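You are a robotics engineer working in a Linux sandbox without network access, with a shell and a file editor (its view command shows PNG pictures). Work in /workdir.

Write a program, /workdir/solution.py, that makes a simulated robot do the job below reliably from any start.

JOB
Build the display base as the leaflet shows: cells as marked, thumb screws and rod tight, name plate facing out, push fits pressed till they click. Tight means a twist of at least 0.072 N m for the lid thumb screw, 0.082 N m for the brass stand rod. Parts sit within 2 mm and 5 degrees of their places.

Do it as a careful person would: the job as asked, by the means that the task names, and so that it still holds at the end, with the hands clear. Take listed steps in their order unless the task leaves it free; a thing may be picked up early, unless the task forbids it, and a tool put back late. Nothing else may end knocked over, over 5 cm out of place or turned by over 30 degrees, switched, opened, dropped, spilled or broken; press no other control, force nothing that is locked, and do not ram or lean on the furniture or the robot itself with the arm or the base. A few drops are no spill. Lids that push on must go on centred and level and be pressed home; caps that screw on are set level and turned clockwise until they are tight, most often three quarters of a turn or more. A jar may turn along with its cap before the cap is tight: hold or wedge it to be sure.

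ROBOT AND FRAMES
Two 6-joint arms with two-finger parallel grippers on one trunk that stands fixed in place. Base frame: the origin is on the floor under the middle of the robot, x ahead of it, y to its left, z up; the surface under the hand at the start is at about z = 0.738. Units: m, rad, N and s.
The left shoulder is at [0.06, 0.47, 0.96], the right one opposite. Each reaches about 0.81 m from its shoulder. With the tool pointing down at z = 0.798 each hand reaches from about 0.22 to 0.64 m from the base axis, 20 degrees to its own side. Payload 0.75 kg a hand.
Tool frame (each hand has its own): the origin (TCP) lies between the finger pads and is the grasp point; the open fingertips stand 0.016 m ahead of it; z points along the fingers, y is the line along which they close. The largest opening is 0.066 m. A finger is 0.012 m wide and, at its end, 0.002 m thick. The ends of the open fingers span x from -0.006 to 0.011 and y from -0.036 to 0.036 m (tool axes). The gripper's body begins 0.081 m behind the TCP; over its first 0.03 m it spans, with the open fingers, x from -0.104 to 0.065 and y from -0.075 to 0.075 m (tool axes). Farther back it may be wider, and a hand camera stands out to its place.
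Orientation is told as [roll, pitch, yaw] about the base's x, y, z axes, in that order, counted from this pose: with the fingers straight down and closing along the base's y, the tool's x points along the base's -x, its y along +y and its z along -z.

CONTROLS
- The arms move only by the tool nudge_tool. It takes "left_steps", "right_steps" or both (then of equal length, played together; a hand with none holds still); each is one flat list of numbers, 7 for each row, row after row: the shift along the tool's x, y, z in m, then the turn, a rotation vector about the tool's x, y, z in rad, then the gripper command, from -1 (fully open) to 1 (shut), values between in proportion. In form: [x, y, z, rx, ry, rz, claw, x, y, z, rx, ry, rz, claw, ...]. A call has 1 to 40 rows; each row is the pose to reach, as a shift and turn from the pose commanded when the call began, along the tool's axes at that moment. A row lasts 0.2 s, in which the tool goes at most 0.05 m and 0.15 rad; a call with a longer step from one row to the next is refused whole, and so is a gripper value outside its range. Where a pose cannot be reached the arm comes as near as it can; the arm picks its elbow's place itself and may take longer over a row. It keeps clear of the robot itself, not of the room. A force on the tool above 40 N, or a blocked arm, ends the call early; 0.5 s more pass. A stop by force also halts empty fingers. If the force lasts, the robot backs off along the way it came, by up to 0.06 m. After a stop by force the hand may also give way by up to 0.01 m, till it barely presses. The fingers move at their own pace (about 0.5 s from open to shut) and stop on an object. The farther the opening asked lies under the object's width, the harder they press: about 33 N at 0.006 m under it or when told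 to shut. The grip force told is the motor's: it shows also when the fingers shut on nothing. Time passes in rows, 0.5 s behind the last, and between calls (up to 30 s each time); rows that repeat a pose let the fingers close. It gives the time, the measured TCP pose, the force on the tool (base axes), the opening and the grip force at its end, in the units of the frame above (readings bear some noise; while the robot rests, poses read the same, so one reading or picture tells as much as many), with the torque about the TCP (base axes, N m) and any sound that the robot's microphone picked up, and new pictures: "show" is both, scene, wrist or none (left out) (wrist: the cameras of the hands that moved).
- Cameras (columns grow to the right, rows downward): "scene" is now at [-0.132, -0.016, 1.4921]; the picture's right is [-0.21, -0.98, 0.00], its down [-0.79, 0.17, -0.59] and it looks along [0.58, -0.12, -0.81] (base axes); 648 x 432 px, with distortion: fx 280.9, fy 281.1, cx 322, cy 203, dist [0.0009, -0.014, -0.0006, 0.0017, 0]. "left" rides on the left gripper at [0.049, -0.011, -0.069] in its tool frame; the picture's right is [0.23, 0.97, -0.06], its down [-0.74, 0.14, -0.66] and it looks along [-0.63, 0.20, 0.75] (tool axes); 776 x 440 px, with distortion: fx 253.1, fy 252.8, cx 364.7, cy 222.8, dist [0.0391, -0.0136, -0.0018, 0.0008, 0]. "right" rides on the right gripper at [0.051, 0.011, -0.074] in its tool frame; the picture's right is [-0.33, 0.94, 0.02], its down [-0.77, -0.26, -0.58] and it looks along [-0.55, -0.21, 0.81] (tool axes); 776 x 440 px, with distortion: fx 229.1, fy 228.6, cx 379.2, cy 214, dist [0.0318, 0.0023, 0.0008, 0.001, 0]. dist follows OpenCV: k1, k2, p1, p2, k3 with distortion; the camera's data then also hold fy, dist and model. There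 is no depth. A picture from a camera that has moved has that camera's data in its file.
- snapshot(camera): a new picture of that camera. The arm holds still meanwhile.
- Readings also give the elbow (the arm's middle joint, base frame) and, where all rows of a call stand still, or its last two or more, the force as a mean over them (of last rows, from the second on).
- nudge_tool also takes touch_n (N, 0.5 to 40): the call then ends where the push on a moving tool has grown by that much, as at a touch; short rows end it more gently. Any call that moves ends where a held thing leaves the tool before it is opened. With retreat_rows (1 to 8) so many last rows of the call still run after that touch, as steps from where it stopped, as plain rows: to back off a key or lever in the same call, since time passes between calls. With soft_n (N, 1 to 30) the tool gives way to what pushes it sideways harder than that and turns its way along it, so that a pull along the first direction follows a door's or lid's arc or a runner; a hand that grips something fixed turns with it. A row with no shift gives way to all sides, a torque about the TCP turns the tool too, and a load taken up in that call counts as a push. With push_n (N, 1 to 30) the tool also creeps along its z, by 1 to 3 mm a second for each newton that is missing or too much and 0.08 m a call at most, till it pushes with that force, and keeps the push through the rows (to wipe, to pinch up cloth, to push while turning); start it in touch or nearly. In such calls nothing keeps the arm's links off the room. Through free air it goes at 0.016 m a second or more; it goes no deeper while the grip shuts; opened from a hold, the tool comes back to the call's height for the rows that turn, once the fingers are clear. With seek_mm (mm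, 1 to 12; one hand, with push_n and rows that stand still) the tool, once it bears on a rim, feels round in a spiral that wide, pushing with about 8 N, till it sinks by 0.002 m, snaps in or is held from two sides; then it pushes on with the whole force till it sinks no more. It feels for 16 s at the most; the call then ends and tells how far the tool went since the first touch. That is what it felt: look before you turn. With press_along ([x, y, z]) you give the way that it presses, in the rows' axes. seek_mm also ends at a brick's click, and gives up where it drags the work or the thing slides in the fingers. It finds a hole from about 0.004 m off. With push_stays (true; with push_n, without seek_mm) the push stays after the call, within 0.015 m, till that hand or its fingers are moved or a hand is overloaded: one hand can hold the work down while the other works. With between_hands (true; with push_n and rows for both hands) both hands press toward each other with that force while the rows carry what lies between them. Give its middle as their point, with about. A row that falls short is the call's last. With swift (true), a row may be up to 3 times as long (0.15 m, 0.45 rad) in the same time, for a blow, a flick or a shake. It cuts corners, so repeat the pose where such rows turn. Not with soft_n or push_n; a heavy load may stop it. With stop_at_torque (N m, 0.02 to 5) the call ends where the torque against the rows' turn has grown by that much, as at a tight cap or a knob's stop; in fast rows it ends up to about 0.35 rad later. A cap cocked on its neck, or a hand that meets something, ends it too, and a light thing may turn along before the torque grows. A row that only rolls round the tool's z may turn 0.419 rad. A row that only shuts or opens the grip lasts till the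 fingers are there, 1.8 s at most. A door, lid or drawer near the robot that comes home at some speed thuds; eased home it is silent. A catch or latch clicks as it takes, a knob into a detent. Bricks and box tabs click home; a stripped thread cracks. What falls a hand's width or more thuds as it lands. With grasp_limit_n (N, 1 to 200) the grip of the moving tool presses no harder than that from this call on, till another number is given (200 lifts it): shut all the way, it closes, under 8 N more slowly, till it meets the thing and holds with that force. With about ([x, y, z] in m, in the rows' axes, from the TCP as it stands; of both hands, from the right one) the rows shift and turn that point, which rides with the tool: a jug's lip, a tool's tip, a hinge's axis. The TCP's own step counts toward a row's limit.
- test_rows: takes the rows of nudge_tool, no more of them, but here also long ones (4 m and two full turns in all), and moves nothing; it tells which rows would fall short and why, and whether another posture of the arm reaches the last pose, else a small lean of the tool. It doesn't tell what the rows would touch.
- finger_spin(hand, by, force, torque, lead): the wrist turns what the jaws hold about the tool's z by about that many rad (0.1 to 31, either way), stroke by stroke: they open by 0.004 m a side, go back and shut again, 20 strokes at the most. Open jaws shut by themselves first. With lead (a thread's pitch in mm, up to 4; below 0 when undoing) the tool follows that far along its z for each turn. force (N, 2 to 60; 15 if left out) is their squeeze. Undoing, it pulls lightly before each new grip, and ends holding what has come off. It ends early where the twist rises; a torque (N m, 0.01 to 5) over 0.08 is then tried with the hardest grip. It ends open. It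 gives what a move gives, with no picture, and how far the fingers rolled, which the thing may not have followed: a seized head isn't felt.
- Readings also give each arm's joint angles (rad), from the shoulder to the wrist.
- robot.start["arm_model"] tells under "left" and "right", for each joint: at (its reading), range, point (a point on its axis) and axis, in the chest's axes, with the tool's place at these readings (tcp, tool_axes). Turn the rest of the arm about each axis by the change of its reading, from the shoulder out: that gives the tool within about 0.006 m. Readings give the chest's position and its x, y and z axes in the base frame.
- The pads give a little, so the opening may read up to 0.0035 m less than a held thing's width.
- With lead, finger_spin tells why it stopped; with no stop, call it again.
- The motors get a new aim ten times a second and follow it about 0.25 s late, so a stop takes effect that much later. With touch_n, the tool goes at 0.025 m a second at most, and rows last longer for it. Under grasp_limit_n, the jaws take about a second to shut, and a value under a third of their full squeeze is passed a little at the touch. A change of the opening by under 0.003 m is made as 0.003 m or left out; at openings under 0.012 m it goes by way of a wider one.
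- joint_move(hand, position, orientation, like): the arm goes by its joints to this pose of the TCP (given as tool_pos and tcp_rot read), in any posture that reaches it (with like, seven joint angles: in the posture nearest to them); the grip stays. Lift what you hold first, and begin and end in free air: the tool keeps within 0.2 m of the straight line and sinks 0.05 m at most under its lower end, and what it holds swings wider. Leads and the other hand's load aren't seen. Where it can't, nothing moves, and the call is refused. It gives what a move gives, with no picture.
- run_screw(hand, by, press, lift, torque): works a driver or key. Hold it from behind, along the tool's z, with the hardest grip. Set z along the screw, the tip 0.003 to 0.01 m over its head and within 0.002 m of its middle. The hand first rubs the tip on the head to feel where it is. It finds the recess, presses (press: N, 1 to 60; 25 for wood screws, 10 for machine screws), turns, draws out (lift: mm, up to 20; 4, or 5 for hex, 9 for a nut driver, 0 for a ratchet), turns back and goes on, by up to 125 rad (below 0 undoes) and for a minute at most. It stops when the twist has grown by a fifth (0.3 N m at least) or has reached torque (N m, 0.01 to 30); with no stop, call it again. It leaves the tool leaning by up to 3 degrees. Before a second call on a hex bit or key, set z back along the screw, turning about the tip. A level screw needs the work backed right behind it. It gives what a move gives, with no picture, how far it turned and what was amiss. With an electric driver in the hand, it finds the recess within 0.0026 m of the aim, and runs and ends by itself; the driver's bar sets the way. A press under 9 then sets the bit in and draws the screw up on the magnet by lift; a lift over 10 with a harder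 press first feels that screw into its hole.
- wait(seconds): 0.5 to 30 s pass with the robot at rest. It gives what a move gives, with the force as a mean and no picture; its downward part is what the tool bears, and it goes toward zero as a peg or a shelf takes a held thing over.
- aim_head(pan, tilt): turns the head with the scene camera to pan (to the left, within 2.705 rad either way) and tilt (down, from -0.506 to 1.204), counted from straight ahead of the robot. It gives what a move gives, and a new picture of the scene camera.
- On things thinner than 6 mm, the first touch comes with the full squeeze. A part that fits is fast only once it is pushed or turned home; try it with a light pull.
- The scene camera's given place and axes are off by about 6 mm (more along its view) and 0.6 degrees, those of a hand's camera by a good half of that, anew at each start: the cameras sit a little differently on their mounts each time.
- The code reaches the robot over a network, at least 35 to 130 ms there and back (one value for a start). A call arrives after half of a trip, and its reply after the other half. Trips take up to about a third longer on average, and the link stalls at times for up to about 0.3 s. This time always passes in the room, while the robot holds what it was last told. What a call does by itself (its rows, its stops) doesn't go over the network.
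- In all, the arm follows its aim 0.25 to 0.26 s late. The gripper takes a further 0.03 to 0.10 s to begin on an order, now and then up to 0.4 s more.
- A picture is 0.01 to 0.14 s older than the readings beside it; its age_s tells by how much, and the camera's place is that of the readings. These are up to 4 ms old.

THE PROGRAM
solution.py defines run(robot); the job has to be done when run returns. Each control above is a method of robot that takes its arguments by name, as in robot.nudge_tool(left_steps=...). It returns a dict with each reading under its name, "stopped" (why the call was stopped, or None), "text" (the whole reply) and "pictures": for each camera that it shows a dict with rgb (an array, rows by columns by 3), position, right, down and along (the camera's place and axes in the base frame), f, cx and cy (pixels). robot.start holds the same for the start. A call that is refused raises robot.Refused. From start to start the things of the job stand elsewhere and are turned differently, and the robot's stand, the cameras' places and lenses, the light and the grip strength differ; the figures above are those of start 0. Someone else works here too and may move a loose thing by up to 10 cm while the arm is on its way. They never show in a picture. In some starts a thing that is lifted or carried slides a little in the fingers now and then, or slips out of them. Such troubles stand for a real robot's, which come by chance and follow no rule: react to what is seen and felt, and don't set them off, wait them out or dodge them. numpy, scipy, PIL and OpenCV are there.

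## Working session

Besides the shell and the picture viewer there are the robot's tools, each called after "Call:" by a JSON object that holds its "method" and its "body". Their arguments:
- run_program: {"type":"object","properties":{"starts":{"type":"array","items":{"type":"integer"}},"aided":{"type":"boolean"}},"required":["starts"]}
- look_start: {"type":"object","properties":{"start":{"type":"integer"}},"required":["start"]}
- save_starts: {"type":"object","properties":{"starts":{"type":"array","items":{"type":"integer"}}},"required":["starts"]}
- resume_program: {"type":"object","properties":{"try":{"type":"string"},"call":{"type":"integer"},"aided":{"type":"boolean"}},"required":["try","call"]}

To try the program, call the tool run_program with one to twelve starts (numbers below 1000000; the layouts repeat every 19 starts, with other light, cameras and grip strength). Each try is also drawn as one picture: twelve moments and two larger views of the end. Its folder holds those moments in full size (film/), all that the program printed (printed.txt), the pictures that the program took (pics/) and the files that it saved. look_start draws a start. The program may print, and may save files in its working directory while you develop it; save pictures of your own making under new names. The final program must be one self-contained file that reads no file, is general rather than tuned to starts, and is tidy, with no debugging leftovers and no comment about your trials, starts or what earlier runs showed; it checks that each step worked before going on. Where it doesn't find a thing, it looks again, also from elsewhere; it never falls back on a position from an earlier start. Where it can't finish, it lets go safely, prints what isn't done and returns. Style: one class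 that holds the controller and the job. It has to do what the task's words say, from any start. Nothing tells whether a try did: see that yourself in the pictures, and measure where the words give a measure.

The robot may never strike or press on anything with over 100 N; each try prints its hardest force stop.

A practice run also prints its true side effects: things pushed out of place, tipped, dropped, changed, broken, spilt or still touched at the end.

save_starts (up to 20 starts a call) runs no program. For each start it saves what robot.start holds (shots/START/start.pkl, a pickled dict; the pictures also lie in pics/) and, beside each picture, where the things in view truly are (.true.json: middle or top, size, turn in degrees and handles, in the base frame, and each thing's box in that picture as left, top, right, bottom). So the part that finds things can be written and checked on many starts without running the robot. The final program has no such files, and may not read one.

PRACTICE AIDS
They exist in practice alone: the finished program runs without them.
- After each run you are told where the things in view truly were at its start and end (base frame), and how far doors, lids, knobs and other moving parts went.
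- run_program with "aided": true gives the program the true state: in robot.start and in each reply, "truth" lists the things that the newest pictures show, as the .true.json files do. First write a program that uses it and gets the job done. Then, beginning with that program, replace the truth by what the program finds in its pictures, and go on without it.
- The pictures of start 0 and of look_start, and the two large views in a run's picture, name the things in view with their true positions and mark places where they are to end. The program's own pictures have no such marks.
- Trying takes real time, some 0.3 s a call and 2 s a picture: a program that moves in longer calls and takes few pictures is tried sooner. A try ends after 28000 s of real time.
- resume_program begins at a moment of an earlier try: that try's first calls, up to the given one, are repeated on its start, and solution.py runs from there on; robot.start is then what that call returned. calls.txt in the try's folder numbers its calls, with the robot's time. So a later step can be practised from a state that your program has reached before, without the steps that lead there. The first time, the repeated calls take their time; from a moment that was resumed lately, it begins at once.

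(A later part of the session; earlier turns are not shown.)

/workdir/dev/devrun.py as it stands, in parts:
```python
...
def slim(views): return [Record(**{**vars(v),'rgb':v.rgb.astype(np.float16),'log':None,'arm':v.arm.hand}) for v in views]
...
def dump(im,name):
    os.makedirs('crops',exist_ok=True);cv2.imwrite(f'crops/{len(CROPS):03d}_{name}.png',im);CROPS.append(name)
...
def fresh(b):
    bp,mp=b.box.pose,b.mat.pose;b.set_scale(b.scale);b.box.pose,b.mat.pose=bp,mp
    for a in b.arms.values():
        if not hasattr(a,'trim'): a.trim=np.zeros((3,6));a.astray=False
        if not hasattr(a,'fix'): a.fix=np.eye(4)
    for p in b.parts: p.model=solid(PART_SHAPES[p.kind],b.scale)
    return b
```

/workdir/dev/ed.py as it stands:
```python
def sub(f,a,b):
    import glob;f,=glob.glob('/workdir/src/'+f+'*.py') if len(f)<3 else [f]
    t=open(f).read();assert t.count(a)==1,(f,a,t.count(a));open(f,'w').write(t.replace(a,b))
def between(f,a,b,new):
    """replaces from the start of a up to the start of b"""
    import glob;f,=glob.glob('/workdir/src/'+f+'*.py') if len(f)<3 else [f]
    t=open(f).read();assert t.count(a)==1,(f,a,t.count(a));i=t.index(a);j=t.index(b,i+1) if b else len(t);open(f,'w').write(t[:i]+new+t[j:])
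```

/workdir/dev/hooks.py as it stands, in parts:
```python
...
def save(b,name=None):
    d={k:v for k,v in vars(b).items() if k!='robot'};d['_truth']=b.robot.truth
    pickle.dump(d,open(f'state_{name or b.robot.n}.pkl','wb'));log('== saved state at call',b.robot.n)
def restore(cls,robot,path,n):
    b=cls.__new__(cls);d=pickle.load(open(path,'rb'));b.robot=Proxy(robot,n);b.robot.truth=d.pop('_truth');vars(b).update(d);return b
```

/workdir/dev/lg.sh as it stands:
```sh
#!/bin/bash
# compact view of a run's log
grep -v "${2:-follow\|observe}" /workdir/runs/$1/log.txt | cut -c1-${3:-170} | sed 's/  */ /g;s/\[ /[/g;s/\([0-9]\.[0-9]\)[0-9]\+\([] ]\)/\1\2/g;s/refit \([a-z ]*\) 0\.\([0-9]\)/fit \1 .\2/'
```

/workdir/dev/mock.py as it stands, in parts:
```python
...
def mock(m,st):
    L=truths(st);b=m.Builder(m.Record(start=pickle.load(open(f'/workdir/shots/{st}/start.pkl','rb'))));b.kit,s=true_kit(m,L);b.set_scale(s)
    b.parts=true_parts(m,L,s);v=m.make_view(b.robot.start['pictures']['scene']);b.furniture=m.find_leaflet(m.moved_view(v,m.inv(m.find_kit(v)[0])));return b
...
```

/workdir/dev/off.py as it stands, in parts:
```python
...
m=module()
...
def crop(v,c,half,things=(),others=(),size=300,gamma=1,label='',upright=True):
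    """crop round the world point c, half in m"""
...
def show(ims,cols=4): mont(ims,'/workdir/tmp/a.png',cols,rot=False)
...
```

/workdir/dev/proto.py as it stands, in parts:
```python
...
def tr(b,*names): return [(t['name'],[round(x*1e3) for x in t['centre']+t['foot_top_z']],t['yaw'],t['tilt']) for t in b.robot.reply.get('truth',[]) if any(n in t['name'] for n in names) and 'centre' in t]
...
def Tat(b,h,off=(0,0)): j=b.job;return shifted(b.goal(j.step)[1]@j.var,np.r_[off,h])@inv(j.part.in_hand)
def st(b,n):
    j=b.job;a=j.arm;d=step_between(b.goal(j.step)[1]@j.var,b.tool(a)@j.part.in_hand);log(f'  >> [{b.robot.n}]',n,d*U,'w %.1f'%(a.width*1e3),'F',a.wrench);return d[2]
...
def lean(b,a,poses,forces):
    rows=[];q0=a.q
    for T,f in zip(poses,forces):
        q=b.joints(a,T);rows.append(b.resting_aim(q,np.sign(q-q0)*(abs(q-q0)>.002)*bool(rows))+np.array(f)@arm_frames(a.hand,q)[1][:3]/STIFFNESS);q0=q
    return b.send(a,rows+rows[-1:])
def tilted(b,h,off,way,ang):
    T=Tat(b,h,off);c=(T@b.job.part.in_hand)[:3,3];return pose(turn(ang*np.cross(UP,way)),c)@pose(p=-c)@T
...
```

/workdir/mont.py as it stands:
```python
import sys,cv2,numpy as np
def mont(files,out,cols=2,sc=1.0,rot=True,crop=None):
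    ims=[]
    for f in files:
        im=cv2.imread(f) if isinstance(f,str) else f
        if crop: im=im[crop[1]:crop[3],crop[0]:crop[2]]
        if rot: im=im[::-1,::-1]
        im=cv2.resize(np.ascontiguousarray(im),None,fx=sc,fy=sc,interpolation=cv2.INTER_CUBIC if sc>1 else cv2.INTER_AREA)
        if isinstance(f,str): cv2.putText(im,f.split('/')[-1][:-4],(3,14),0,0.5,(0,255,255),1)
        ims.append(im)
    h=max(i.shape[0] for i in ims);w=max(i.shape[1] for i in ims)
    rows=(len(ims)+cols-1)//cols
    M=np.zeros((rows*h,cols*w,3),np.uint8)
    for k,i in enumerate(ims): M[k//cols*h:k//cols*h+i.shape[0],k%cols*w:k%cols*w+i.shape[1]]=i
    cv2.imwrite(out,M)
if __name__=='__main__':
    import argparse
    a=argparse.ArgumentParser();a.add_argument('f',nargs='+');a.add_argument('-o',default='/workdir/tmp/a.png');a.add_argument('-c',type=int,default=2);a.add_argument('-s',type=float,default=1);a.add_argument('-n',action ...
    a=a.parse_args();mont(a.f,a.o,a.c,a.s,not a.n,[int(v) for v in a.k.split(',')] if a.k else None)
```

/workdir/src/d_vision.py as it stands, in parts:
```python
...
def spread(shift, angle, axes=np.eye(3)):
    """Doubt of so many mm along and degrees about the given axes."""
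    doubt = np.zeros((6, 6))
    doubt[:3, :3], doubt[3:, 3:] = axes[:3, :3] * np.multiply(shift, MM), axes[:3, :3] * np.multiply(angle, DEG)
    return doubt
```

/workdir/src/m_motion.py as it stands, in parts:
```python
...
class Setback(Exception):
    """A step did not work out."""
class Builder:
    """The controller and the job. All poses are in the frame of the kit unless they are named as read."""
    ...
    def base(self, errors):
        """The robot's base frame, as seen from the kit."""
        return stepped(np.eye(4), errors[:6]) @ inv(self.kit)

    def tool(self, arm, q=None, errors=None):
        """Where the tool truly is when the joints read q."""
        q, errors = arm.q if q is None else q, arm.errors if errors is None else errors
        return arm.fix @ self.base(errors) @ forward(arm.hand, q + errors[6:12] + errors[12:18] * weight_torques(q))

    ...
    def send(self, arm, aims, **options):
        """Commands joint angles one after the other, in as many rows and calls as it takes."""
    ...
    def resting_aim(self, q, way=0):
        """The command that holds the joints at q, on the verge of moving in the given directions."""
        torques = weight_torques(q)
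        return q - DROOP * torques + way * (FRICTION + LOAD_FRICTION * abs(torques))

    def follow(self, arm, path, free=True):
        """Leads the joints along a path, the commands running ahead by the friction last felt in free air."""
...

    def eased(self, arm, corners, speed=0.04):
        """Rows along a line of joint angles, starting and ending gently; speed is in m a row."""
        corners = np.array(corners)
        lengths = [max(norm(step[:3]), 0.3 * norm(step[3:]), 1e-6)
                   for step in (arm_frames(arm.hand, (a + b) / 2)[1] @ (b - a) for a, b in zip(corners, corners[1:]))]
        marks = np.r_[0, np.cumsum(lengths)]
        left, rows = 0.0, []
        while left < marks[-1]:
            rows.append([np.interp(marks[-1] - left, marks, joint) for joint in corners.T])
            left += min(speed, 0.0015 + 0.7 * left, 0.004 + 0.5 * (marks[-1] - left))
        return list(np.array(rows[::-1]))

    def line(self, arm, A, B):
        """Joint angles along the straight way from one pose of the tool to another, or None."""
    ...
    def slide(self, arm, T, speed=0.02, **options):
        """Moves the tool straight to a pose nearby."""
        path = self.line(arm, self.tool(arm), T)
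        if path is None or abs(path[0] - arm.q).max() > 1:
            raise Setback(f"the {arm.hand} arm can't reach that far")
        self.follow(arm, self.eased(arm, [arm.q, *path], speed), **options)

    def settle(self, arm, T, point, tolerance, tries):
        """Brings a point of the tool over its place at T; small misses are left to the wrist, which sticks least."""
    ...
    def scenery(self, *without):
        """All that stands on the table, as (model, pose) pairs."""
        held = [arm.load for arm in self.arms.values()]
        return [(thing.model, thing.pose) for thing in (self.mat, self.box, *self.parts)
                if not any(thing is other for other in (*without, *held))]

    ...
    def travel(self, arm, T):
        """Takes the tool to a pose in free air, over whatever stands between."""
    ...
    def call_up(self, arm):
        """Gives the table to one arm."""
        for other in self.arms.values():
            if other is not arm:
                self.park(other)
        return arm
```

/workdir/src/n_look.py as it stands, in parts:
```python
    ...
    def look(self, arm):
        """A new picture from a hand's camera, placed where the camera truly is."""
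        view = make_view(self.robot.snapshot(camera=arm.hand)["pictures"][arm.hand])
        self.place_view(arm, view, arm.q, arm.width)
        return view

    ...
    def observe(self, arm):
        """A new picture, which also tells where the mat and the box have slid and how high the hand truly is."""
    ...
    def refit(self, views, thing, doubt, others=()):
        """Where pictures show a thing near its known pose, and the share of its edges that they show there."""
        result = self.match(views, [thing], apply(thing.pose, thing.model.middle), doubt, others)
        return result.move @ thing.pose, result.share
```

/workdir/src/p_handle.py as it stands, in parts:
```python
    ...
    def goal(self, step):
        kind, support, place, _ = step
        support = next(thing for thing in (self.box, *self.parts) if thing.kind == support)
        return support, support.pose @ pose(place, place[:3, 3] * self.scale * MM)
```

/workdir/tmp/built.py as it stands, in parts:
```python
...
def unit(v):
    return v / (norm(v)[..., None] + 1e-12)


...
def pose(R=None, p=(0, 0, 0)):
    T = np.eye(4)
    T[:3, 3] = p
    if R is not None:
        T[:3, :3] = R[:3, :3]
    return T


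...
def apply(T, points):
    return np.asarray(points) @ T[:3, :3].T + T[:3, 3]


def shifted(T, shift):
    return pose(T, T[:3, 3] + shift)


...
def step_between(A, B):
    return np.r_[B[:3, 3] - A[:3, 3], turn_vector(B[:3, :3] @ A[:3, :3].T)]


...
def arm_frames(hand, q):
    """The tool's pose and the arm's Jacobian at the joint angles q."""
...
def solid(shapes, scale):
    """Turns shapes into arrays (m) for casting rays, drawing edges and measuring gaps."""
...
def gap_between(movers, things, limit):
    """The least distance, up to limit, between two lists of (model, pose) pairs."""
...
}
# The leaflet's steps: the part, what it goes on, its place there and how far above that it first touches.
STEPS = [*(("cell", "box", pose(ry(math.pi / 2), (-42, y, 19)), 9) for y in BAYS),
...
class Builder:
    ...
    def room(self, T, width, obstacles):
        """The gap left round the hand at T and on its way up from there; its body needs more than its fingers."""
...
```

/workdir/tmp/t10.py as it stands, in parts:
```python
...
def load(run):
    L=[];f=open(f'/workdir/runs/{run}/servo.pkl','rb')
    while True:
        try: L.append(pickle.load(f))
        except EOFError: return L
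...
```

View /workdir/tmp/a.png

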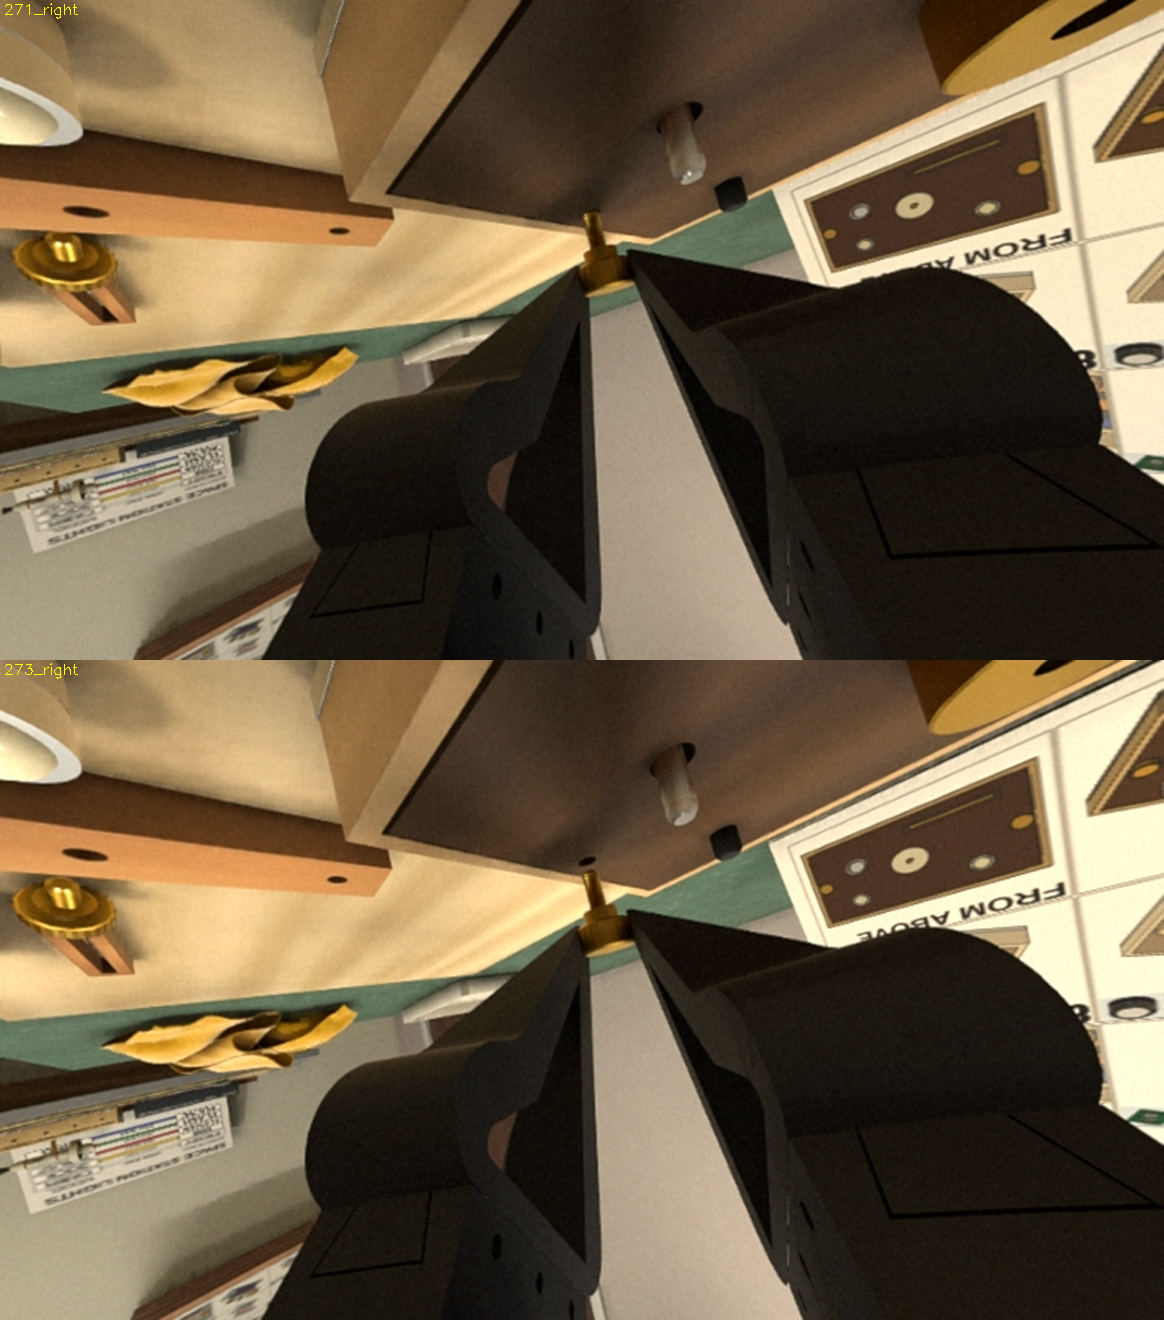

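```bash
cd /workdir && cat > solution.py <<'E'
import sys; sys.path.insert(0,'/workdir/dev')
from proto import *
def run(robot):
    t=time.time();b=fresh(restore(Dev,robot,'/workdir/runs/018_start0/state_227.pkl',227));V=[]
    j=b.job;a=j.arm;part=j.part;rim=j.step[3]*MM*b.scale;tip=part.in_hand[:3,3]
    way=unit(b.tool(a)[:3,1]*(1,1,0));way*=-np.sign(way[0]);along=np.cross(way,UP);along*=np.sign(along[1]);ang=12*DEG
    def snap(n): v=b.look(a);v.name=n;V.append(v);pickle.dump(slim(V),open('views.pkl','wb'))
    for d in (1.5,3,-1.5,-3,2.2,-2.2):
        off=along[:2]*d*MM;log('TRIAL',d)
        b.slide(a,shifted(b.tool(a),(rim+.005-st(b,'start'))*UP),.004,free=False)
        o=off-.004*way[:2]
        b.settle(a,tilted(b,rim+.003,o,way,ang),tip,.7*MM,2);st(b,'above');snap('above');b.slide(a,tilted(b,rim-.001,o,way,ang),.002,free=False);st(b,'land');snap('land')
        lean(b,a,[tilted(b,rim,off+s*MM*way[:2],way,ang) for s in np.linspace(-4,1,8)],[way*f-3*UP for f in np.linspace(0,3,8)]);st(b,'dragged');snap('dragged')
        lean(b,a,[tilted(b,rim-.001,off,way,x) for x in np.linspace(ang,0,6)]+[Tat(b,rim-.004,off)]*3,[way*2.5-3*UP]*6+[way*f-3*UP for f in (1.5,0,0)]);st(b,'RESULT');snap('result')
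    print('calls',b.robot.n,'time',time.time()-t,b.robot.wall)
E
```

```text
(no output)
```

Call:
{"method": "resume_program", "body": {"try": "018_start0", "call": 227}}

```text
start 0: the program ran to its end; ended at 504 s after 56 calls; force stops 0; side effects: lb screw0 is still touched; picture: runs/021_start0/film.png
truly, at the start (base frame, m): base lid middle [0.566, -0.283, 0.755], turned 95.0 degrees; name plate middle [0.368, -0.329, 0.758], turned 82.0 degrees; battery cell middle [0.412, 0.286, 0.753], turned 133.0 degrees; battery cell middle [0.491, 0.169, 0.753], turned -112.0 degrees; battery cell middle [0.453, 0.076, 0.754], turned -96.0 degrees; dimmer board middle [0.397, 0.209, 0.77], turned 6.0 degrees; flasher module middle [0.321, 0.22, 0.752], turned -106.0 degrees; lid thumb screw middle [0.426, -0.347, 0.754], turned 75.0 degrees; lid thumb screw middle [0.388, -0.277, 0.754], turned 176.0 degrees; dimmer cap middle [0.36, -0.229, 0.754], turned 39.0 degrees; uplight lamp middle [0.389, -0.205, 0.757], turned 86.0 degrees; uplight lamp middle [0.344, 0.143, 0.757], turned -126.0 degrees; brass stand rod middle [0.516, 0.249, 0.814], turned 124.0 degrees; hull mount middle [0.584, 0.249, 0.76], turned -144.0 degrees; display base box middle [0.488, -0.09, 0.763], turned -86.0 degrees; display base board middle [0.469, -0.091, 0.755], turned -86.0 degrees
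truly, at the end (base frame, m): base lid middle [0.486, -0.09, 0.784], turned -90.0 degrees; name plate middle [0.368, -0.328, 0.758], turned 82.0 degrees; battery cell middle [0.412, 0.286, 0.753], turned 133.0 degrees; battery cell middle [0.491, 0.17, 0.754], turned -112.0 degrees; dimmer board middle [0.486, -0.131, 0.776], turned -89.0 degrees; lid thumb screw middle [0.481, -0.168, 0.792], turned 161.0 degrees; lid thumb screw middle [0.387, -0.288, 0.754], turned 176.0 degrees; dimmer cap middle [0.36, -0.228, 0.754], turned 39.0 degrees; uplight lamp middle [0.389, -0.204, 0.757], turned 86.0 degrees; uplight lamp middle [0.344, 0.144, 0.757], turned -126.0 degrees; brass stand rod middle [0.516, 0.25, 0.814], turned 124.0 degrees; hull mount middle [0.584, 0.25, 0.76], turned -144.0 degrees; display base box middle [0.486, -0.091, 0.763], turned -90.0 degrees; display base board middle [0.469, -0.09, 0.755], turned -86.0 degrees; display base leaflet middle [0.773, 0.057, 0.871], turned -90.0 degrees
calls 283 time 213.9117443561554 212.35298037528992
```

```bash
cd /workdir && bash dev/lg.sh 021_start0 'follow\|start' 100
```

```text
TRIAL 1.5
 >> [229] above [4.2 -0.6 14.3 -6.4 -10.1 -0.1] w 14.0 F [-2.7 -4.4 2. 0.0 -0.07
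 >> [231] land [3.9 -0.6 12.6 -6.4 -10.1 0.0] w 14.0 F [0. 0.6 4.3 -0.0 0.0 
 >> [233] dragged [1.4 1.1 7.1 -6.7 -10.2 -0.0] w 14.0 F [-2.5 -7. 2.7 0.0 -0.
 >> [235] RESULT [0.9 1.1 6.5 -0.1 0.1 0.1] w 14.0 F [0.4 0.8 0.7 -0.0 -0.0 0.0
TRIAL 3
 >> [239] above [5.0 0.1 15.0 -6.3 -10.2 -0.0] w 14.0 F [2.2 1.9 -1.4 0.0 0.02
 >> [241] land [4.7 1.5 12.4 -6.1 -10.3 0.0] w 14.0 F [-4.9 -4.1 4.9 -0.0 0.0 
 >> [243] dragged [1.2 0.7 7.1 -7.0 -10.3 0.1 ] w 14.0 F [-5. -7.9 4.4 -0.0 -0.
 >> [245] RESULT [-0.0 0.9 4.2 -0.3 0.2 0.3] w 14.0 F [3.7 3.5 -2. -0.0 -0.1 0.0
TRIAL -1.5
 >> [248] above [2.7 -3.6 14.2 -6.5 -10.1 -0.0] w 14.0 F [-3.7 -4.8 2.4 0.0 0.01
 >> [250] land [1.6 -2.8 12.0 -6.3 -9.9 0.0] w 14.0 F [-1.5 -3.6 1.7 -0.0 0.0 -0.1]
 >> [252] dragged [-1.2 -1.7 9.7 -6.9 -10.2 0.1] w 14.0 F [-4.8 -8.4 5.9 -0.0 -0.
 >> [254] RESULT [-2.7 -2.3 9.3 0.0 -0.2 0.5] w 14.3 F [-1.7 -1.4 6.4 -0.0 -0.0 0. 
TRIAL -3
 >> [257] above [2.3 -4.4 14.0 -6.1 -9.9 0.0] w 14.3 F [-3.6 -5.1 2.2 0.0 -0.0 0.11
 >> [259] land [2.5 -5.0 11.2 -6.3 -10.2 -0.1] w 14.3 F [-4.5 -5.6 0.5 0.0 -0.0 
 >> [261] dragged [-1.1 -3.2 9.6 -6.5 -10.4 0.1] w 14.3 F [-4.4 -6.7 6.6 -0.0 0.
 >> [263] RESULT [-2.7 -3.2 9.2 -0.1 0.0 0.1] w 14.3 F [-1.4 1.1 4.4 -0.0 0.0 -0.1
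TRIAL 2.2
 >> [266] above [4.9 0.2 14.7 -6.4 -9.9 -0.1] w 14.3 F [-1.4 -1.3 1.5 -0.0 -0.0 0.03
 >> [268] land [4.3 0.5 11.7 -6.1 -10.0 -0.0] w 14.3 F [0.1 -0.4 1. -0.0 0.0 
 >> [270] dragged [0.9 0.7 8.9 -6.7 -10.0 0.1] w 14.3 F [-3.2 -6.6 4.7 0.0 -0.
 >> [272] RESULT [-1.0 0.9 4.1 -0.4 0.3 0.4] w 14.3 F [3.5 2.7 -1.1 0.0 -0.0 0.1
TRIAL -2.2
 >> [276] above [2.1 -4.0 14.1 -6.5 -9.9 0.3] w 14.0 F [2.5 4.3 -0.7 -0.0 0.0 -0.09
 >> [278] land [1.7 -3.8 10.5 -6.4 -9.9 0.0] w 14.0 F [-3.4 -4.9 2. 0.1 0.0 0.0]
 >> [280] dragged [-1.0 -2.8 9.5 -6.8 -10.2 0.0] w 14.3 F [-6.3 -7.3 7.3 -0.0 0.
 >> [282] RESULT [-3.0 -2.9 9.2 -0.2 0.0 0.4] w 14.0 F [-2.7 -0.8 4.2 -0.0 0.0 -0.0
```

```bash
cd /workdir && export OMP_NUM_THREADS=1 OPENBLAS_NUM_THREADS=1 && cat > tmp/u1.py <<'E'
import sys;sys.path.insert(0,'/workdir/dev')
from off import *
b=Builder.__new__(Builder);d=pickle.load(open('runs/018_start0/state_227.pkl','rb'));d.pop('_truth');vars(b).update(d)
V=pickle.load(open('runs/021_start0/views.pkl','rb'))
for v in V: v.rgb=v.rgb.astype(np.float32);v.log=np.log(v.rgb+12);v.arm=b.arms[v.arm]
p=b.job.part
show([crop(v,apply(v.tool@p.in_hand,[0,0,.008]),.018,label=v.name,gamma=.7,size=260) for v in V[:16]],4)
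E
python tmp/u1.py
```

```text
(no output)
```

View /workdir/tmp/a.png

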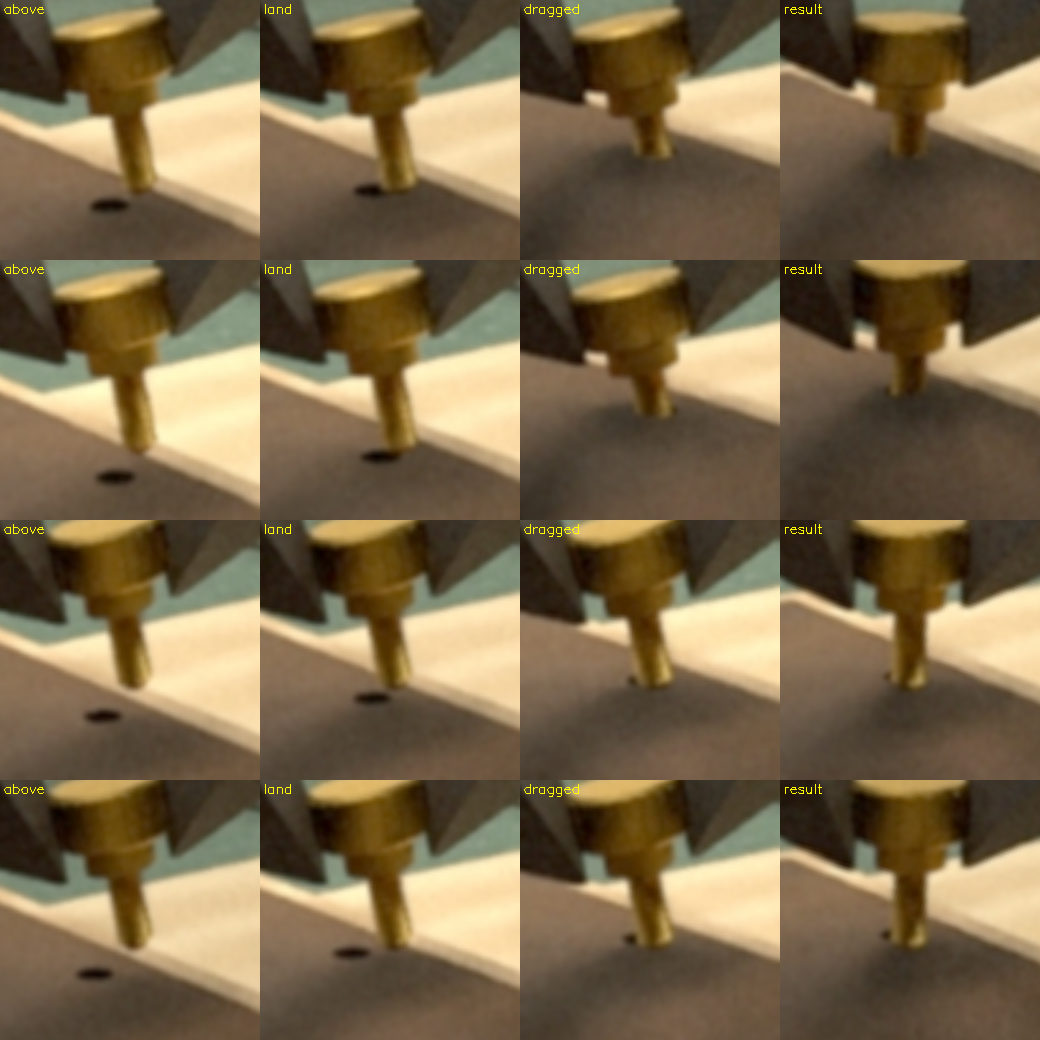

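```bash
cd /workdir && cat runs/019_start0/solution.py | tail -12; bash dev/lg.sh 019_start0 'follow\|observe' 210 | head -40; grep -n "lid thumb\|base lid\|base box" shots/0/pics/000_scene.true.json | head -3; python - <<'E'
import json
for t in json.load(open('/workdir/shots/0/pics/000_scene.true.json'))['things']: print({k:v for k,v in t.items() if k not in('box','px')})
E
```

```text
    def see(n): b.check_hold(a,b.observe(a));st(b,n);log(tr(b,'screw')[:1],tr(b,'box'))
    c=(b.tool(a)@part.in_hand)[:3,3];log('ranges',[len(sweep(b,a,b.tool(a),c,w))*.06*57.3 for w in (1,-1)])
    stroke(b,a,b.tool(a),c);see('turned');log(json.dumps([t for t in b.robot.reply['truth'] if 'screw' in t['name']][:1]))
    b.press(a,a.q,[1,0]);b.grip(a,.024);part.pose=b.tool(a)@part.in_hand;a.load=None
    b.slide(a,shifted(b.tool(a),.035*UP),free=False);final(b);save(b)
    if part.pose[2,2]>.99 and b._res.share>.7:
        G=lambda h:vertical(b,a,apply(part.pose,(0,0,(16.2+16.2-3)*MM*b.scale))+h*UP,0)
        b.travel(a,G(.03));final(b);b.settle(a,G(0),TIP*(0,0,1),.5*MM,4)
        for k in range(3):
            r=b.take(b.robot.finger_spin(hand=a.hand,by=6.28,force=30,lead=1.0));log('spin',step_between(G(0),b.tool(a))*U,a.width,a.wrench,r['clock']);final(b)
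        a.aim=b.resting_aim(a.q);a.astray=True;save(b)
    print('calls',b.robot.n,'time',time.time()-t,b.robot.wall)
ranges [51.56999999999999, 41.2]
stroke 41.2 None
 [229] fit screw held .9 [0.1 0. -0.2 -0.1 -0.3 0.1] at [82.0 -7.5 40.7] crop 0 0.0s
 >> [229] turned [2.6 1.2 7.5 -1.3 -1.8 -40.1 ] w 14.0 F [-6.3 -7.2 1.4 0.0 -0.1 0.0]
[('lid thumb screw', [485, -171, 786, 774, 798], 121.0, 2)] [('display base box', [484, -92, 763, 747, 780], -90.0, 0)]
[{"name": "lid thumb screw", "centre": [0.485, -0.171, 0.7], "size": [0.016, 0.016, 0.0], "yaw": 121.0, "tilt": 2, "foot_top_z": [0.774, 0.7]}]
 [233] fit screw .9 [-2.0 -1.1 -3. 0.7 1.7 -0.0] at [80.7 -7.9 37.6] crop 1 0.0s
 final [-0.1 0.4 4.4 -1.3 0.1 -39.6] [('lid thumb screw', [485, -172, 783, 772, 795], 121.0, 0)]
== saved state at call 233
 [235] fit screw .8 [1.1 0.8 0.4 5.1 -4.6 0.0] at [81.8 -7.1 38.0] crop 2 0.0s
 final [1.7 1.5 4.9 5.2 -2.5 -40.3] [('lid thumb screw', [485, -172, 783, 772, 795], 121.0, 0)]
 [240] TEXT fingers rolled: 6.2 | strokes: 5
spin [0.1 2.7 -4.9 -0.0 0.3 -58.3 ] 0.0 [4.1 3.2 0.9 -0.0 0.0 0.0] 524.9
 [241] fit screw .8 [-0.9 -1.3 -1.6 -1.7 1.4 -0.0] at [81.0 -8.2 36.4] crop 3 0.0s
 final [0.6 1.7 3.2 3.1 -1.7 -40.0] [('lid thumb screw', [483, -171, 783, 771, 794], 122.0, 0)]
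 [242] TEXT fingers rolled: 0.0 | strokes: 0 | stopped: the jaws are shut, and hold nothing
spin [8.2 8.8 -2.4 -0.4 -0.2 -58.7 ] 0.0 [4.2 -0.2 0.6 -0.0 0. 0.0] 527.9
 [243] fit screw .8 [-1.0 -3.3 -0.5 -1. 1.4 0.0] at [76.1 -14.8 35.8] crop 4 0.0s
 final [-0.3 1.4 2.6 1.6 -0.7 -38.3] [('lid thumb screw', [476, -167, 782, 771, 794], 46.0, 0)]
 [244] TEXT fingers rolled: 0.0 | strokes: 0 | stopped: the jaws are shut, and hold nothing
spin [12.4 14.6 -1.5 0.4 -0.1 -58.5] 0.0 [4.8 0.6 0.5 -0.0 0.0 0.0] 530.5
 [245] fit screw .8 [0.1 -0.0 -0.4 0.4 0.6 0.0] at [76.3 -14.8 35.4] crop 5 0.0s
 final [-0.3 1.4 2.2 1.8 -0. -38.1] [('lid thumb screw', [476, -167, 782, 771, 794], 46.0, 0)]
== saved state at call 245
1:{"time_s": 0.0, "things": [{"name": "base lid", "centre": [0.566, -0.283, 0.755], "size": [0.175, 0.106, 0.018], "yaw": 95.0, "tilt": 0, "foot_top_z": [0.747, 0.764], "box": [328, 144, 383, 175]}, {"name": "name plate", "centre": [0.368, -0.329, 0.758], "size": [0.061, 0.003, 0.023], "yaw": 82.0, "tilt": 0, "foot_top_z": [0.747, 0.77], "box": [376, 195, 395, 200]}, {"name": "battery cell", "centre": [0.412, 0.286, 0.753], "size": [0.049, 0.014, 0.014], "yaw": 133.0, "tilt": 11, "foot_top_z": [0.745, 0.761], "box": [185, 213, 200, 226]}, {"name": "battery cell", "centre": [0.491, 0.169, 0.753], "size": [0.049, 0.014, 0.014], "yaw": -112.0, "tilt": 11, "foot_top_z": [0.745, 0.761], "box": [222, 191, 237, 197]}, {"name": "battery cell", "centre": [0.453, 0.076, 0.754], "size": [0.049, 0.014, 0.014], "yaw": -96.0, "tilt": 3, "foot_top_z": [0.746, 0.762], "box": [251, 196, 267, 200]}, {"name": "dimmer board", "centre": [0.397, 0.209, 0.77], "size": [0.051, 0.074, 0.031], "yaw": 6.0, "tilt": 0, "foot_top_z": [0.754, 0.786], "box": [204, 209, 230, 229]}, {"name": "flasher module",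 "centre": [0.321, 0.22, 0.752], "size": [0.025, 0.014, 0.01], "yaw": -106.0, "tilt": 0, "foot_top_z": [0.747, 0.756], "box": [208, 239, 218, 244]}, {"name": "lid thumb screw", "centre": [0.426, -0.347, 0.754], "size": [0.016, 0.016, 0.023], "yaw": 75.0, "tilt": 90, "foot_top_z": [0.745, 0.764]}, {"name": "lid thumb screw", "centre": [0.388, -0.277, 0.754], "size": [0.016, 0.016, 0.023], "yaw": 176.0, "tilt": 90, "foot_top_z": [0.745, 0.764]}, {"name": "dimmer cap", "centre": [0.36, -0.229, 0.754], "size": [0.02, 0.02, 0.015], "yaw": 39.0, "tilt": 0, "foot_top_z": [0.747, 0.761], "box": [353, 202, 360, 209]}, {"name": "uplight lamp", "centre": [0.389, -0.205, 0.757], "size": [0.018, 0.018, 0.02], "yaw": 86.0, "tilt": 0, "foot_top_z": [0.747, 0.767], "box": [344, 196, 350, 203]}, {"name": "uplight lamp", "centre": [0.344, 0.143, 0.757], "size": [0.018, 0.018, 0.02], "yaw": -126.0, "tilt": 0, "foot_top_z": [0.747, 0.767], "box": [235, 226, 243, 233]}, {"name": "brass stand rod", "centre": [0.516, 0.249, 0.814], "size": [0.012, 0.012, 0.131], "yaw": 124.0, "tilt": 0, "foot_top_z": [0.749, 0.879]}, {"name": "hull mount", "centre": [0.584, 0.249, 0.76], "size": [0.031, 0.031, 0.026], "yaw": -144.0, "tilt": 0, "foot_top_z": [0.747, 0.773]}, {"name": "display base box", "centre": [0.488, -0.09, 0.763], "size": [0.186, 0.117, 0.033], "yaw": -86.0, "tilt": 0, "foot_top_z": [0.747, 0.78], "box": [276, 160, 338, 202]}, {"name": "display base board", "centre": [0.469, -0.091, 0.755], "size": [0.781, 0.293, 0.035], "yaw": -86.0, "tilt": 0, "foot_top_z": [0.738, 0.773], "box": [189, 139, 433, 255]}]}
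{'name': 'base lid', 'centre': [0.566, -0.283, 0.755], 'size': [0.175, 0.106, 0.018], 'yaw': 95.0, 'tilt': 0, 'foot_top_z': [0.747, 0.764]}
{'name': 'name plate', 'centre': [0.368, -0.329, 0.758], 'size': [0.061, 0.003, 0.023], 'yaw': 82.0, 'tilt': 0, 'foot_top_z': [0.747, 0.77]}
{'name': 'battery cell', 'centre': [0.412, 0.286, 0.753], 'size': [0.049, 0.014, 0.014], 'yaw': 133.0, 'tilt': 11, 'foot_top_z': [0.745, 0.761]}
{'name': 'battery cell', 'centre': [0.491, 0.169, 0.753], 'size': [0.049, 0.014, 0.014], 'yaw': -112.0, 'tilt': 11, 'foot_top_z': [0.745, 0.761]}
{'name': 'battery cell', 'centre': [0.453, 0.076, 0.754], 'size': [0.049, 0.014, 0.014], 'yaw': -96.0, 'tilt': 3, 'foot_top_z': [0.746, 0.762]}
{'name': 'dimmer board', 'centre': [0.397, 0.209, 0.77], 'size': [0.051, 0.074, 0.031], 'yaw': 6.0, 'tilt': 0, 'foot_top_z': [0.754, 0.786]}
{'name': 'flasher module', 'centre': [0.321, 0.22, 0.752], 'size': [0.025, 0.014, 0.01], 'yaw': -106.0, 'tilt': 0, 'foot_top_z': [0.747, 0.756]}
{'name': 'lid thumb screw', 'centre': [0.426, -0.347, 0.754], 'size': [0.016, 0.016, 0.023], 'yaw': 75.0, 'tilt': 90, 'foot_top_z': [0.745, 0.764]}
{'name': 'lid thumb screw', 'centre': [0.388, -0.277, 0.754], 'size': [0.016, 0.016, 0.023], 'yaw': 176.0, 'tilt': 90, 'foot_top_z': [0.745, 0.764]}
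{'name': 'dimmer cap', 'centre': [0.36, -0.229, 0.754], 'size': [0.02, 0.02, 0.015], 'yaw': 39.0, 'tilt': 0, 'foot_top_z': [0.747, 0.761]}
{'name': 'uplight lamp', 'centre': [0.389, -0.205, 0.757], 'size': [0.018, 0.018, 0.02], 'yaw': 86.0, 'tilt': 0, 'foot_top_z': [0.747, 0.767]}
{'name': 'uplight lamp', 'centre': [0.344, 0.143, 0.757], 'size': [0.018, 0.018, 0.02], 'yaw': -126.0, 'tilt': 0, 'foot_top_z': [0.747, 0.767]}
{'name': 'brass stand rod', 'centre': [0.516, 0.249, 0.814], 'size': [0.012, 0.012, 0.131], 'yaw': 124.0, 'tilt': 0, 'foot_top_z': [0.749, 0.879]}
{'name': 'hull mount', 'centre': [0.584, 0.249, 0.76], 'size': [0.031, 0.031, 0.026], 'yaw': -144.0, 'tilt': 0, 'foot_top_z': [0.747, 0.773]}
{'name': 'display base box', 'centre': [0.488, -0.09, 0.763], 'size': [0.186, 0.117, 0.033], 'yaw': -86.0, 'tilt': 0, 'foot_top_z': [0.747, 0.78]}
{'name': 'display base board', 'centre': [0.469, -0.091, 0.755], 'size': [0.781, 0.293, 0.035], 'yaw': -86.0, 'tilt': 0, 'foot_top_z': [0.738, 0.773]}
```

```bash
cd /workdir && cat > /tmp/e.py <<'E'
from ed import *
sub('m_','''    def eased(self''','''    def bear(self, arm, path, forces):
        """Leads the joints along a path while the tool bears on the work with the given forces (N)."""
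        aims = [self.resting_aim(q, np.sign(q - before) * (abs(q - before) > 0.002))
                + force @ arm_frames(arm.hand, q)[1][:3] / STIFFNESS
                for before, q, force in zip([path[0], *path], path, np.array(forces) @ self.base(arm.errors)[:3, :3])]
        stopped = self.send(arm, aims + aims[-1:])
        if stopped:
            raise Setback(f"the {arm.hand} arm was stopped: {stopped}")

    def eased(self''')
E
PYTHONPATH=dev python /tmp/e.py
cat > src/r_screw.py <<'E'

    # ------------------------------------------------------------ screwing

    def swing(self, part):
        """The arm that can turn an upright part farthest in one hold, and the tool's poses about its axis, clockwise."""
        height, width = TWISTS[part.kind]
        obstacles, best = self.scenery(part) + self.furniture, Record(worth=0)
        axis = pose(p=self.goal(part.step)[1][:3, 3])
        for arm, tilt in itertools.product(self.arms.values(), (0, 12, -12, 22, -22, 30, -30, 36, -36, 42, -42, 50, -50)):
            hold = pose(ry(tilt * DEG) @ POINTING_DOWN, height * part.model.unit * UP) @ pose(p=4.5 * MM * UP - TIP)
            if gap_between([(HAND_BODY, hold)], [(part.model, pose(p=6 * MM * UP))], 0.01) < 8 * MM:
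                continue
            poses = [pose(rz(-yaw * DEG)) @ hold for yaw in range(0, 360, 5)]
            joints = [self.joints(arm, axis @ T) for T in poses]
            free = [q is not None and q[2] > 0.55 and q[4] > 0.4 and self.line(arm, axis @ T, shifted(axis @ T, 0.03 * UP))
                    and self.room(shifted(axis @ T, 2 * MM * UP), (width + 14) * MM, obstacles) > 1.5 * MM
                    for q, T in zip(joints, poses)]
            arc = []
            for k in range(-len(poses), len(poses)):
                smooth = free[k] and arc and abs(joints[k] - joints[k - 1]).max() < 0.25
                arc = [*arc, poses[k]] if smooth else [poses[k]] if free[k] else []
                worth = len(arc) * (1 - abs(tilt) / 150)
                if worth > best.worth:
                    best = Record(worth=worth, arm=arm, arc=arc, tilt=tilt)
        if best.worth < 3:
            raise Setback(f"no hand can turn the {part.kind}")
        return best
E
cat > /tmp/e.py <<'E'
from ed import *
sub('c_','''# The leaflet's steps''','''# At which height a threaded part is turned, and its width there.
TWISTS = {"screw": (20, 15.8), "rod": (60, 11.8)}
# The leaflet's steps''')
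E
PYTHONPATH=dev python /tmp/e.py
cat > tmp/u2.py <<'E'
import sys;sys.path.insert(0,'/workdir/dev')
from off import *
for st in range(19):
    b=mock(m,st);out=[];t=time.time()
    for i,step in enumerate(STEPS):
        p=next((p for p in b.parts if p.kind==step[0] and getattr(p,'step',None) is None),None)
        if p is None: p=Record(kind=step[0],model=solid(PART_SHAPES[step[0]],b.scale));b.parts.append(p)
        p.pose=b.goal(step)[1];p.step=step
        for h in {'screw':[20],'rod':[40,60,90,112]}.get(p.kind,[]):
            m.TWISTS[p.kind]=(h,m.TWISTS[p.kind][1])
            try: s=b.swing(p);out.append(f'{s.arm.hand[0]}{s.tilt:+3d}:{5*len(s.arc)-5:3d}')
            except Setback: out.append('   none ')
    print(st,b.kit[:2,3],*out,'%.0fs'%(time.time()-t))
E
export OMP_NUM_THREADS=1 OPENBLAS_NUM_THREADS=1; python tmp/u2.py
```

```text
0 [ 0.49 -0.09] r +0:340 r-30:135 r-30:195 r-22:195 r +0:345 r +0:345 7s
1 [ 0.48 -0.12] r +0:345 r-12:145 r-30: 95 r-22:230 r +0:340 r +0:340 7s
2 [ 0.43 -0.06] r +0:340 l +0:340 l-36:120 r +0:345 r +0:345 r +0:345 9s
3 [ 0.44 -0.17] r +0:340 r +0:340 r-30:145 r +0:345 r +0:345 r +0:345 10s
4 [ 0.43 -0.18] r +0:345 r +0:345 r-30:145 r +0:340 r +0:340 r +0:340 10s
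5 [ 0.47 -0.04] r +0:340 l-12:165 r-30:170 r-12:170 r-12:150 r-22:155 7s
6 [ 0.46 -0.19] r +0:345 r +0:345 r-30:145 r +0:340 r +0:340 r +0:340 9s
7 [ 0.49 -0.07] r +0:340 l-30:135 r-30:170 r-22:175 r-12:165 r-12:150 6s
8 [ 0.44 -0.18] r +0:345 r +0:345 r-30:145 r +0:345 r +0:345 r +0:345 10s
9 [ 0.41 -0.03] r +0:340 l +0:345 l-30:155 r +0:340 r +0:340 r +0:340 11s
10 [ 0.47 -0.14] r +0:345 r +0:345 r-30:105 r +0:340 r +0:340 r +0:340 8s
11 [ 0.44 -0.09] r +0:340 r-12:160 r-30:105 r +0:340 r +0:340 r +0:340 9s
12 [ 0.47 -0.09] r +0:340 r-22:140 r-30:210 r +0:340 r +0:340 r +0:340 8s
13 [ 0.45 -0.03] r +0:340 l +0:340 r-30:170 r-12:165 r-12:150 r-22:150 8s
14 [ 0.47 -0.1 ] r +0:340 r-22:155 r-30: 95 r +0:345 r +0:345 r +0:345 8s
15 [ 0.52 -0.02] r +0:340 l-30:135 r-36:120 r-30:110 r-36:115 r-42:120 5s
16 [ 0.48 -0.08] r +0:340 l-30:125 r-30:185 r-22:195 r +0:345 r +0:345 7s
17 [ 0.46 -0.12] r +0:340 r +0:345 r-30:105 r+12:345 r +0:345 r +0:345 8s
18 [ 0.47 -0.09] r +0:340 r-22:145 r-30:100 r +0:340 r +0:340 r +0:340 8s
```

```bash
cd /workdir && cat > solution.py <<'E'
import sys; sys.path.insert(0,'/workdir/dev')
from proto import *
def strokes(b,part,n):
    s=b.swing(part);a=b.call_up(s.arm);w=TWISTS[part.kind][1]*MM;log('swing',a.hand,s.tilt,len(s.arc))
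    axis=lambda:pose(p=b.goal(part.step)[1][:3,3])
    a.claw=1-2*(w+.014)/OPENING;b.travel(a,shifted(axis()@s.arc[0],.025*UP));b.observe(a)
    for k in range(n):
        b.settle(a,axis()@s.arc[0],TIP,MM,2);v=b.observe(a);part.pose,sh=b.refit([v],part,spread((.3,.3,2),(.3,.3,0)));log('HEIGHT',(part.pose[:3,3]-axis()[:3,3])*1e3,sh,tr(b,'screw','box'))
        path=[b.joints(a,axis()@T) for T in s.arc];a.claw=1.
        rows=b.eased(a,path);half=len(rows)//2
        for rr,ff in (([path[0]]*5+rows[:half],[0,0,0,0,4]+[6]*half),(rows[half:],[6]*(len(rows)-half-2)+[3,0])):
            b.bear(a,rr,[-f*UP for f in ff]);log('  TURN',len(rr),step_between(b.tool(a,rr[-1]),b.tool(a))*U,'lag6 %.1f'%((a.aim-a.q)[5]*1e3),'w %.1f'%(a.width*1e3),a.wrench*(1,1,1,100,100,100),b.robot.reply[a.hand+'_grip_force'])
        a.claw=1-2*(w+.014)/OPENING;b.follow(a,[a.q]*3+b.eased(a,path[::-1]));log('t',b.robot.wall)
    b.slide(a,shifted(b.tool(a),.035*UP))
def run(robot):
    t=time.time();b=fresh(restore(Dev,robot,'/workdir/runs/019_start0/state_233.pkl',233))
    part=b.job.part;part.step=STEPS[6];part.pose=shifted(b.goal(part.step)[1],.0035*UP)
    lid=next(p for p in b.parts if p.kind=='lid');lid.pose=b.goal(STEPS[5])[1]
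    strokes(b,part,7);save(b)
    print('calls',b.robot.n,'time',time.time()-t,b.robot.wall)
E
```

```text
(no output)
```

Call:
{"method": "resume_program", "body": {"try": "019_start0", "call": 233, "aided": true}}

```text
start 0: the program ran to its end; ended at 644 s after 42 calls; force stops 0; side effects: none; picture: runs/022_start0/film.png
truly, at the start (base frame, m): base lid middle [0.566, -0.283, 0.755], turned 95.0 degrees; name plate middle [0.368, -0.329, 0.758], turned 82.0 degrees; battery cell middle [0.412, 0.286, 0.753], turned 133.0 degrees; battery cell middle [0.491, 0.169, 0.753], turned -112.0 degrees; battery cell middle [0.453, 0.076, 0.754], turned -96.0 degrees; dimmer board middle [0.397, 0.209, 0.77], turned 6.0 degrees; flasher module middle [0.321, 0.22, 0.752], turned -106.0 degrees; lid thumb screw middle [0.426, -0.347, 0.754], turned 75.0 degrees; lid thumb screw middle [0.388, -0.277, 0.754], turned 176.0 degrees; dimmer cap middle [0.36, -0.229, 0.754], turned 39.0 degrees; uplight lamp middle [0.389, -0.205, 0.757], turned 86.0 degrees; uplight lamp middle [0.344, 0.143, 0.757], turned -126.0 degrees; brass stand rod middle [0.516, 0.249, 0.814], turned 124.0 degrees; hull mount middle [0.584, 0.249, 0.76], turned -144.0 degrees; display base box middle [0.488, -0.09, 0.763], turned -86.0 degrees; display base board middle [0.469, -0.091, 0.755], turned -86.0 degrees
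truly, at the end (base frame, m): base lid middle [0.484, -0.092, 0.784], turned -90.0 degrees; name plate middle [0.368, -0.329, 0.758], turned 82.0 degrees; battery cell middle [0.412, 0.286, 0.753], turned 133.0 degrees; battery cell middle [0.491, 0.169, 0.754], turned -112.0 degrees; dimmer board middle [0.484, -0.132, 0.776], turned -89.0 degrees; lid thumb screw middle [0.484, -0.172, 0.78], turned -91.0 degrees; dimmer cap middle [0.36, -0.229, 0.754], turned 39.0 degrees; uplight lamp middle [0.389, -0.205, 0.757], turned 86.0 degrees; uplight lamp middle [0.344, 0.143, 0.757], turned -126.0 degrees; brass stand rod middle [0.516, 0.249, 0.814], turned 124.0 degrees; hull mount middle [0.584, 0.249, 0.76], turned -144.0 degrees; display base box middle [0.484, -0.092, 0.763], turned -90.0 degrees; display base board middle [0.469, -0.091, 0.755], turned -86.0 degrees; display base leaflet middle [0.773, 0.057, 0.871], turned -90.0 degrees
calls 275 time 443.48848009109497 436.72404050827026
```

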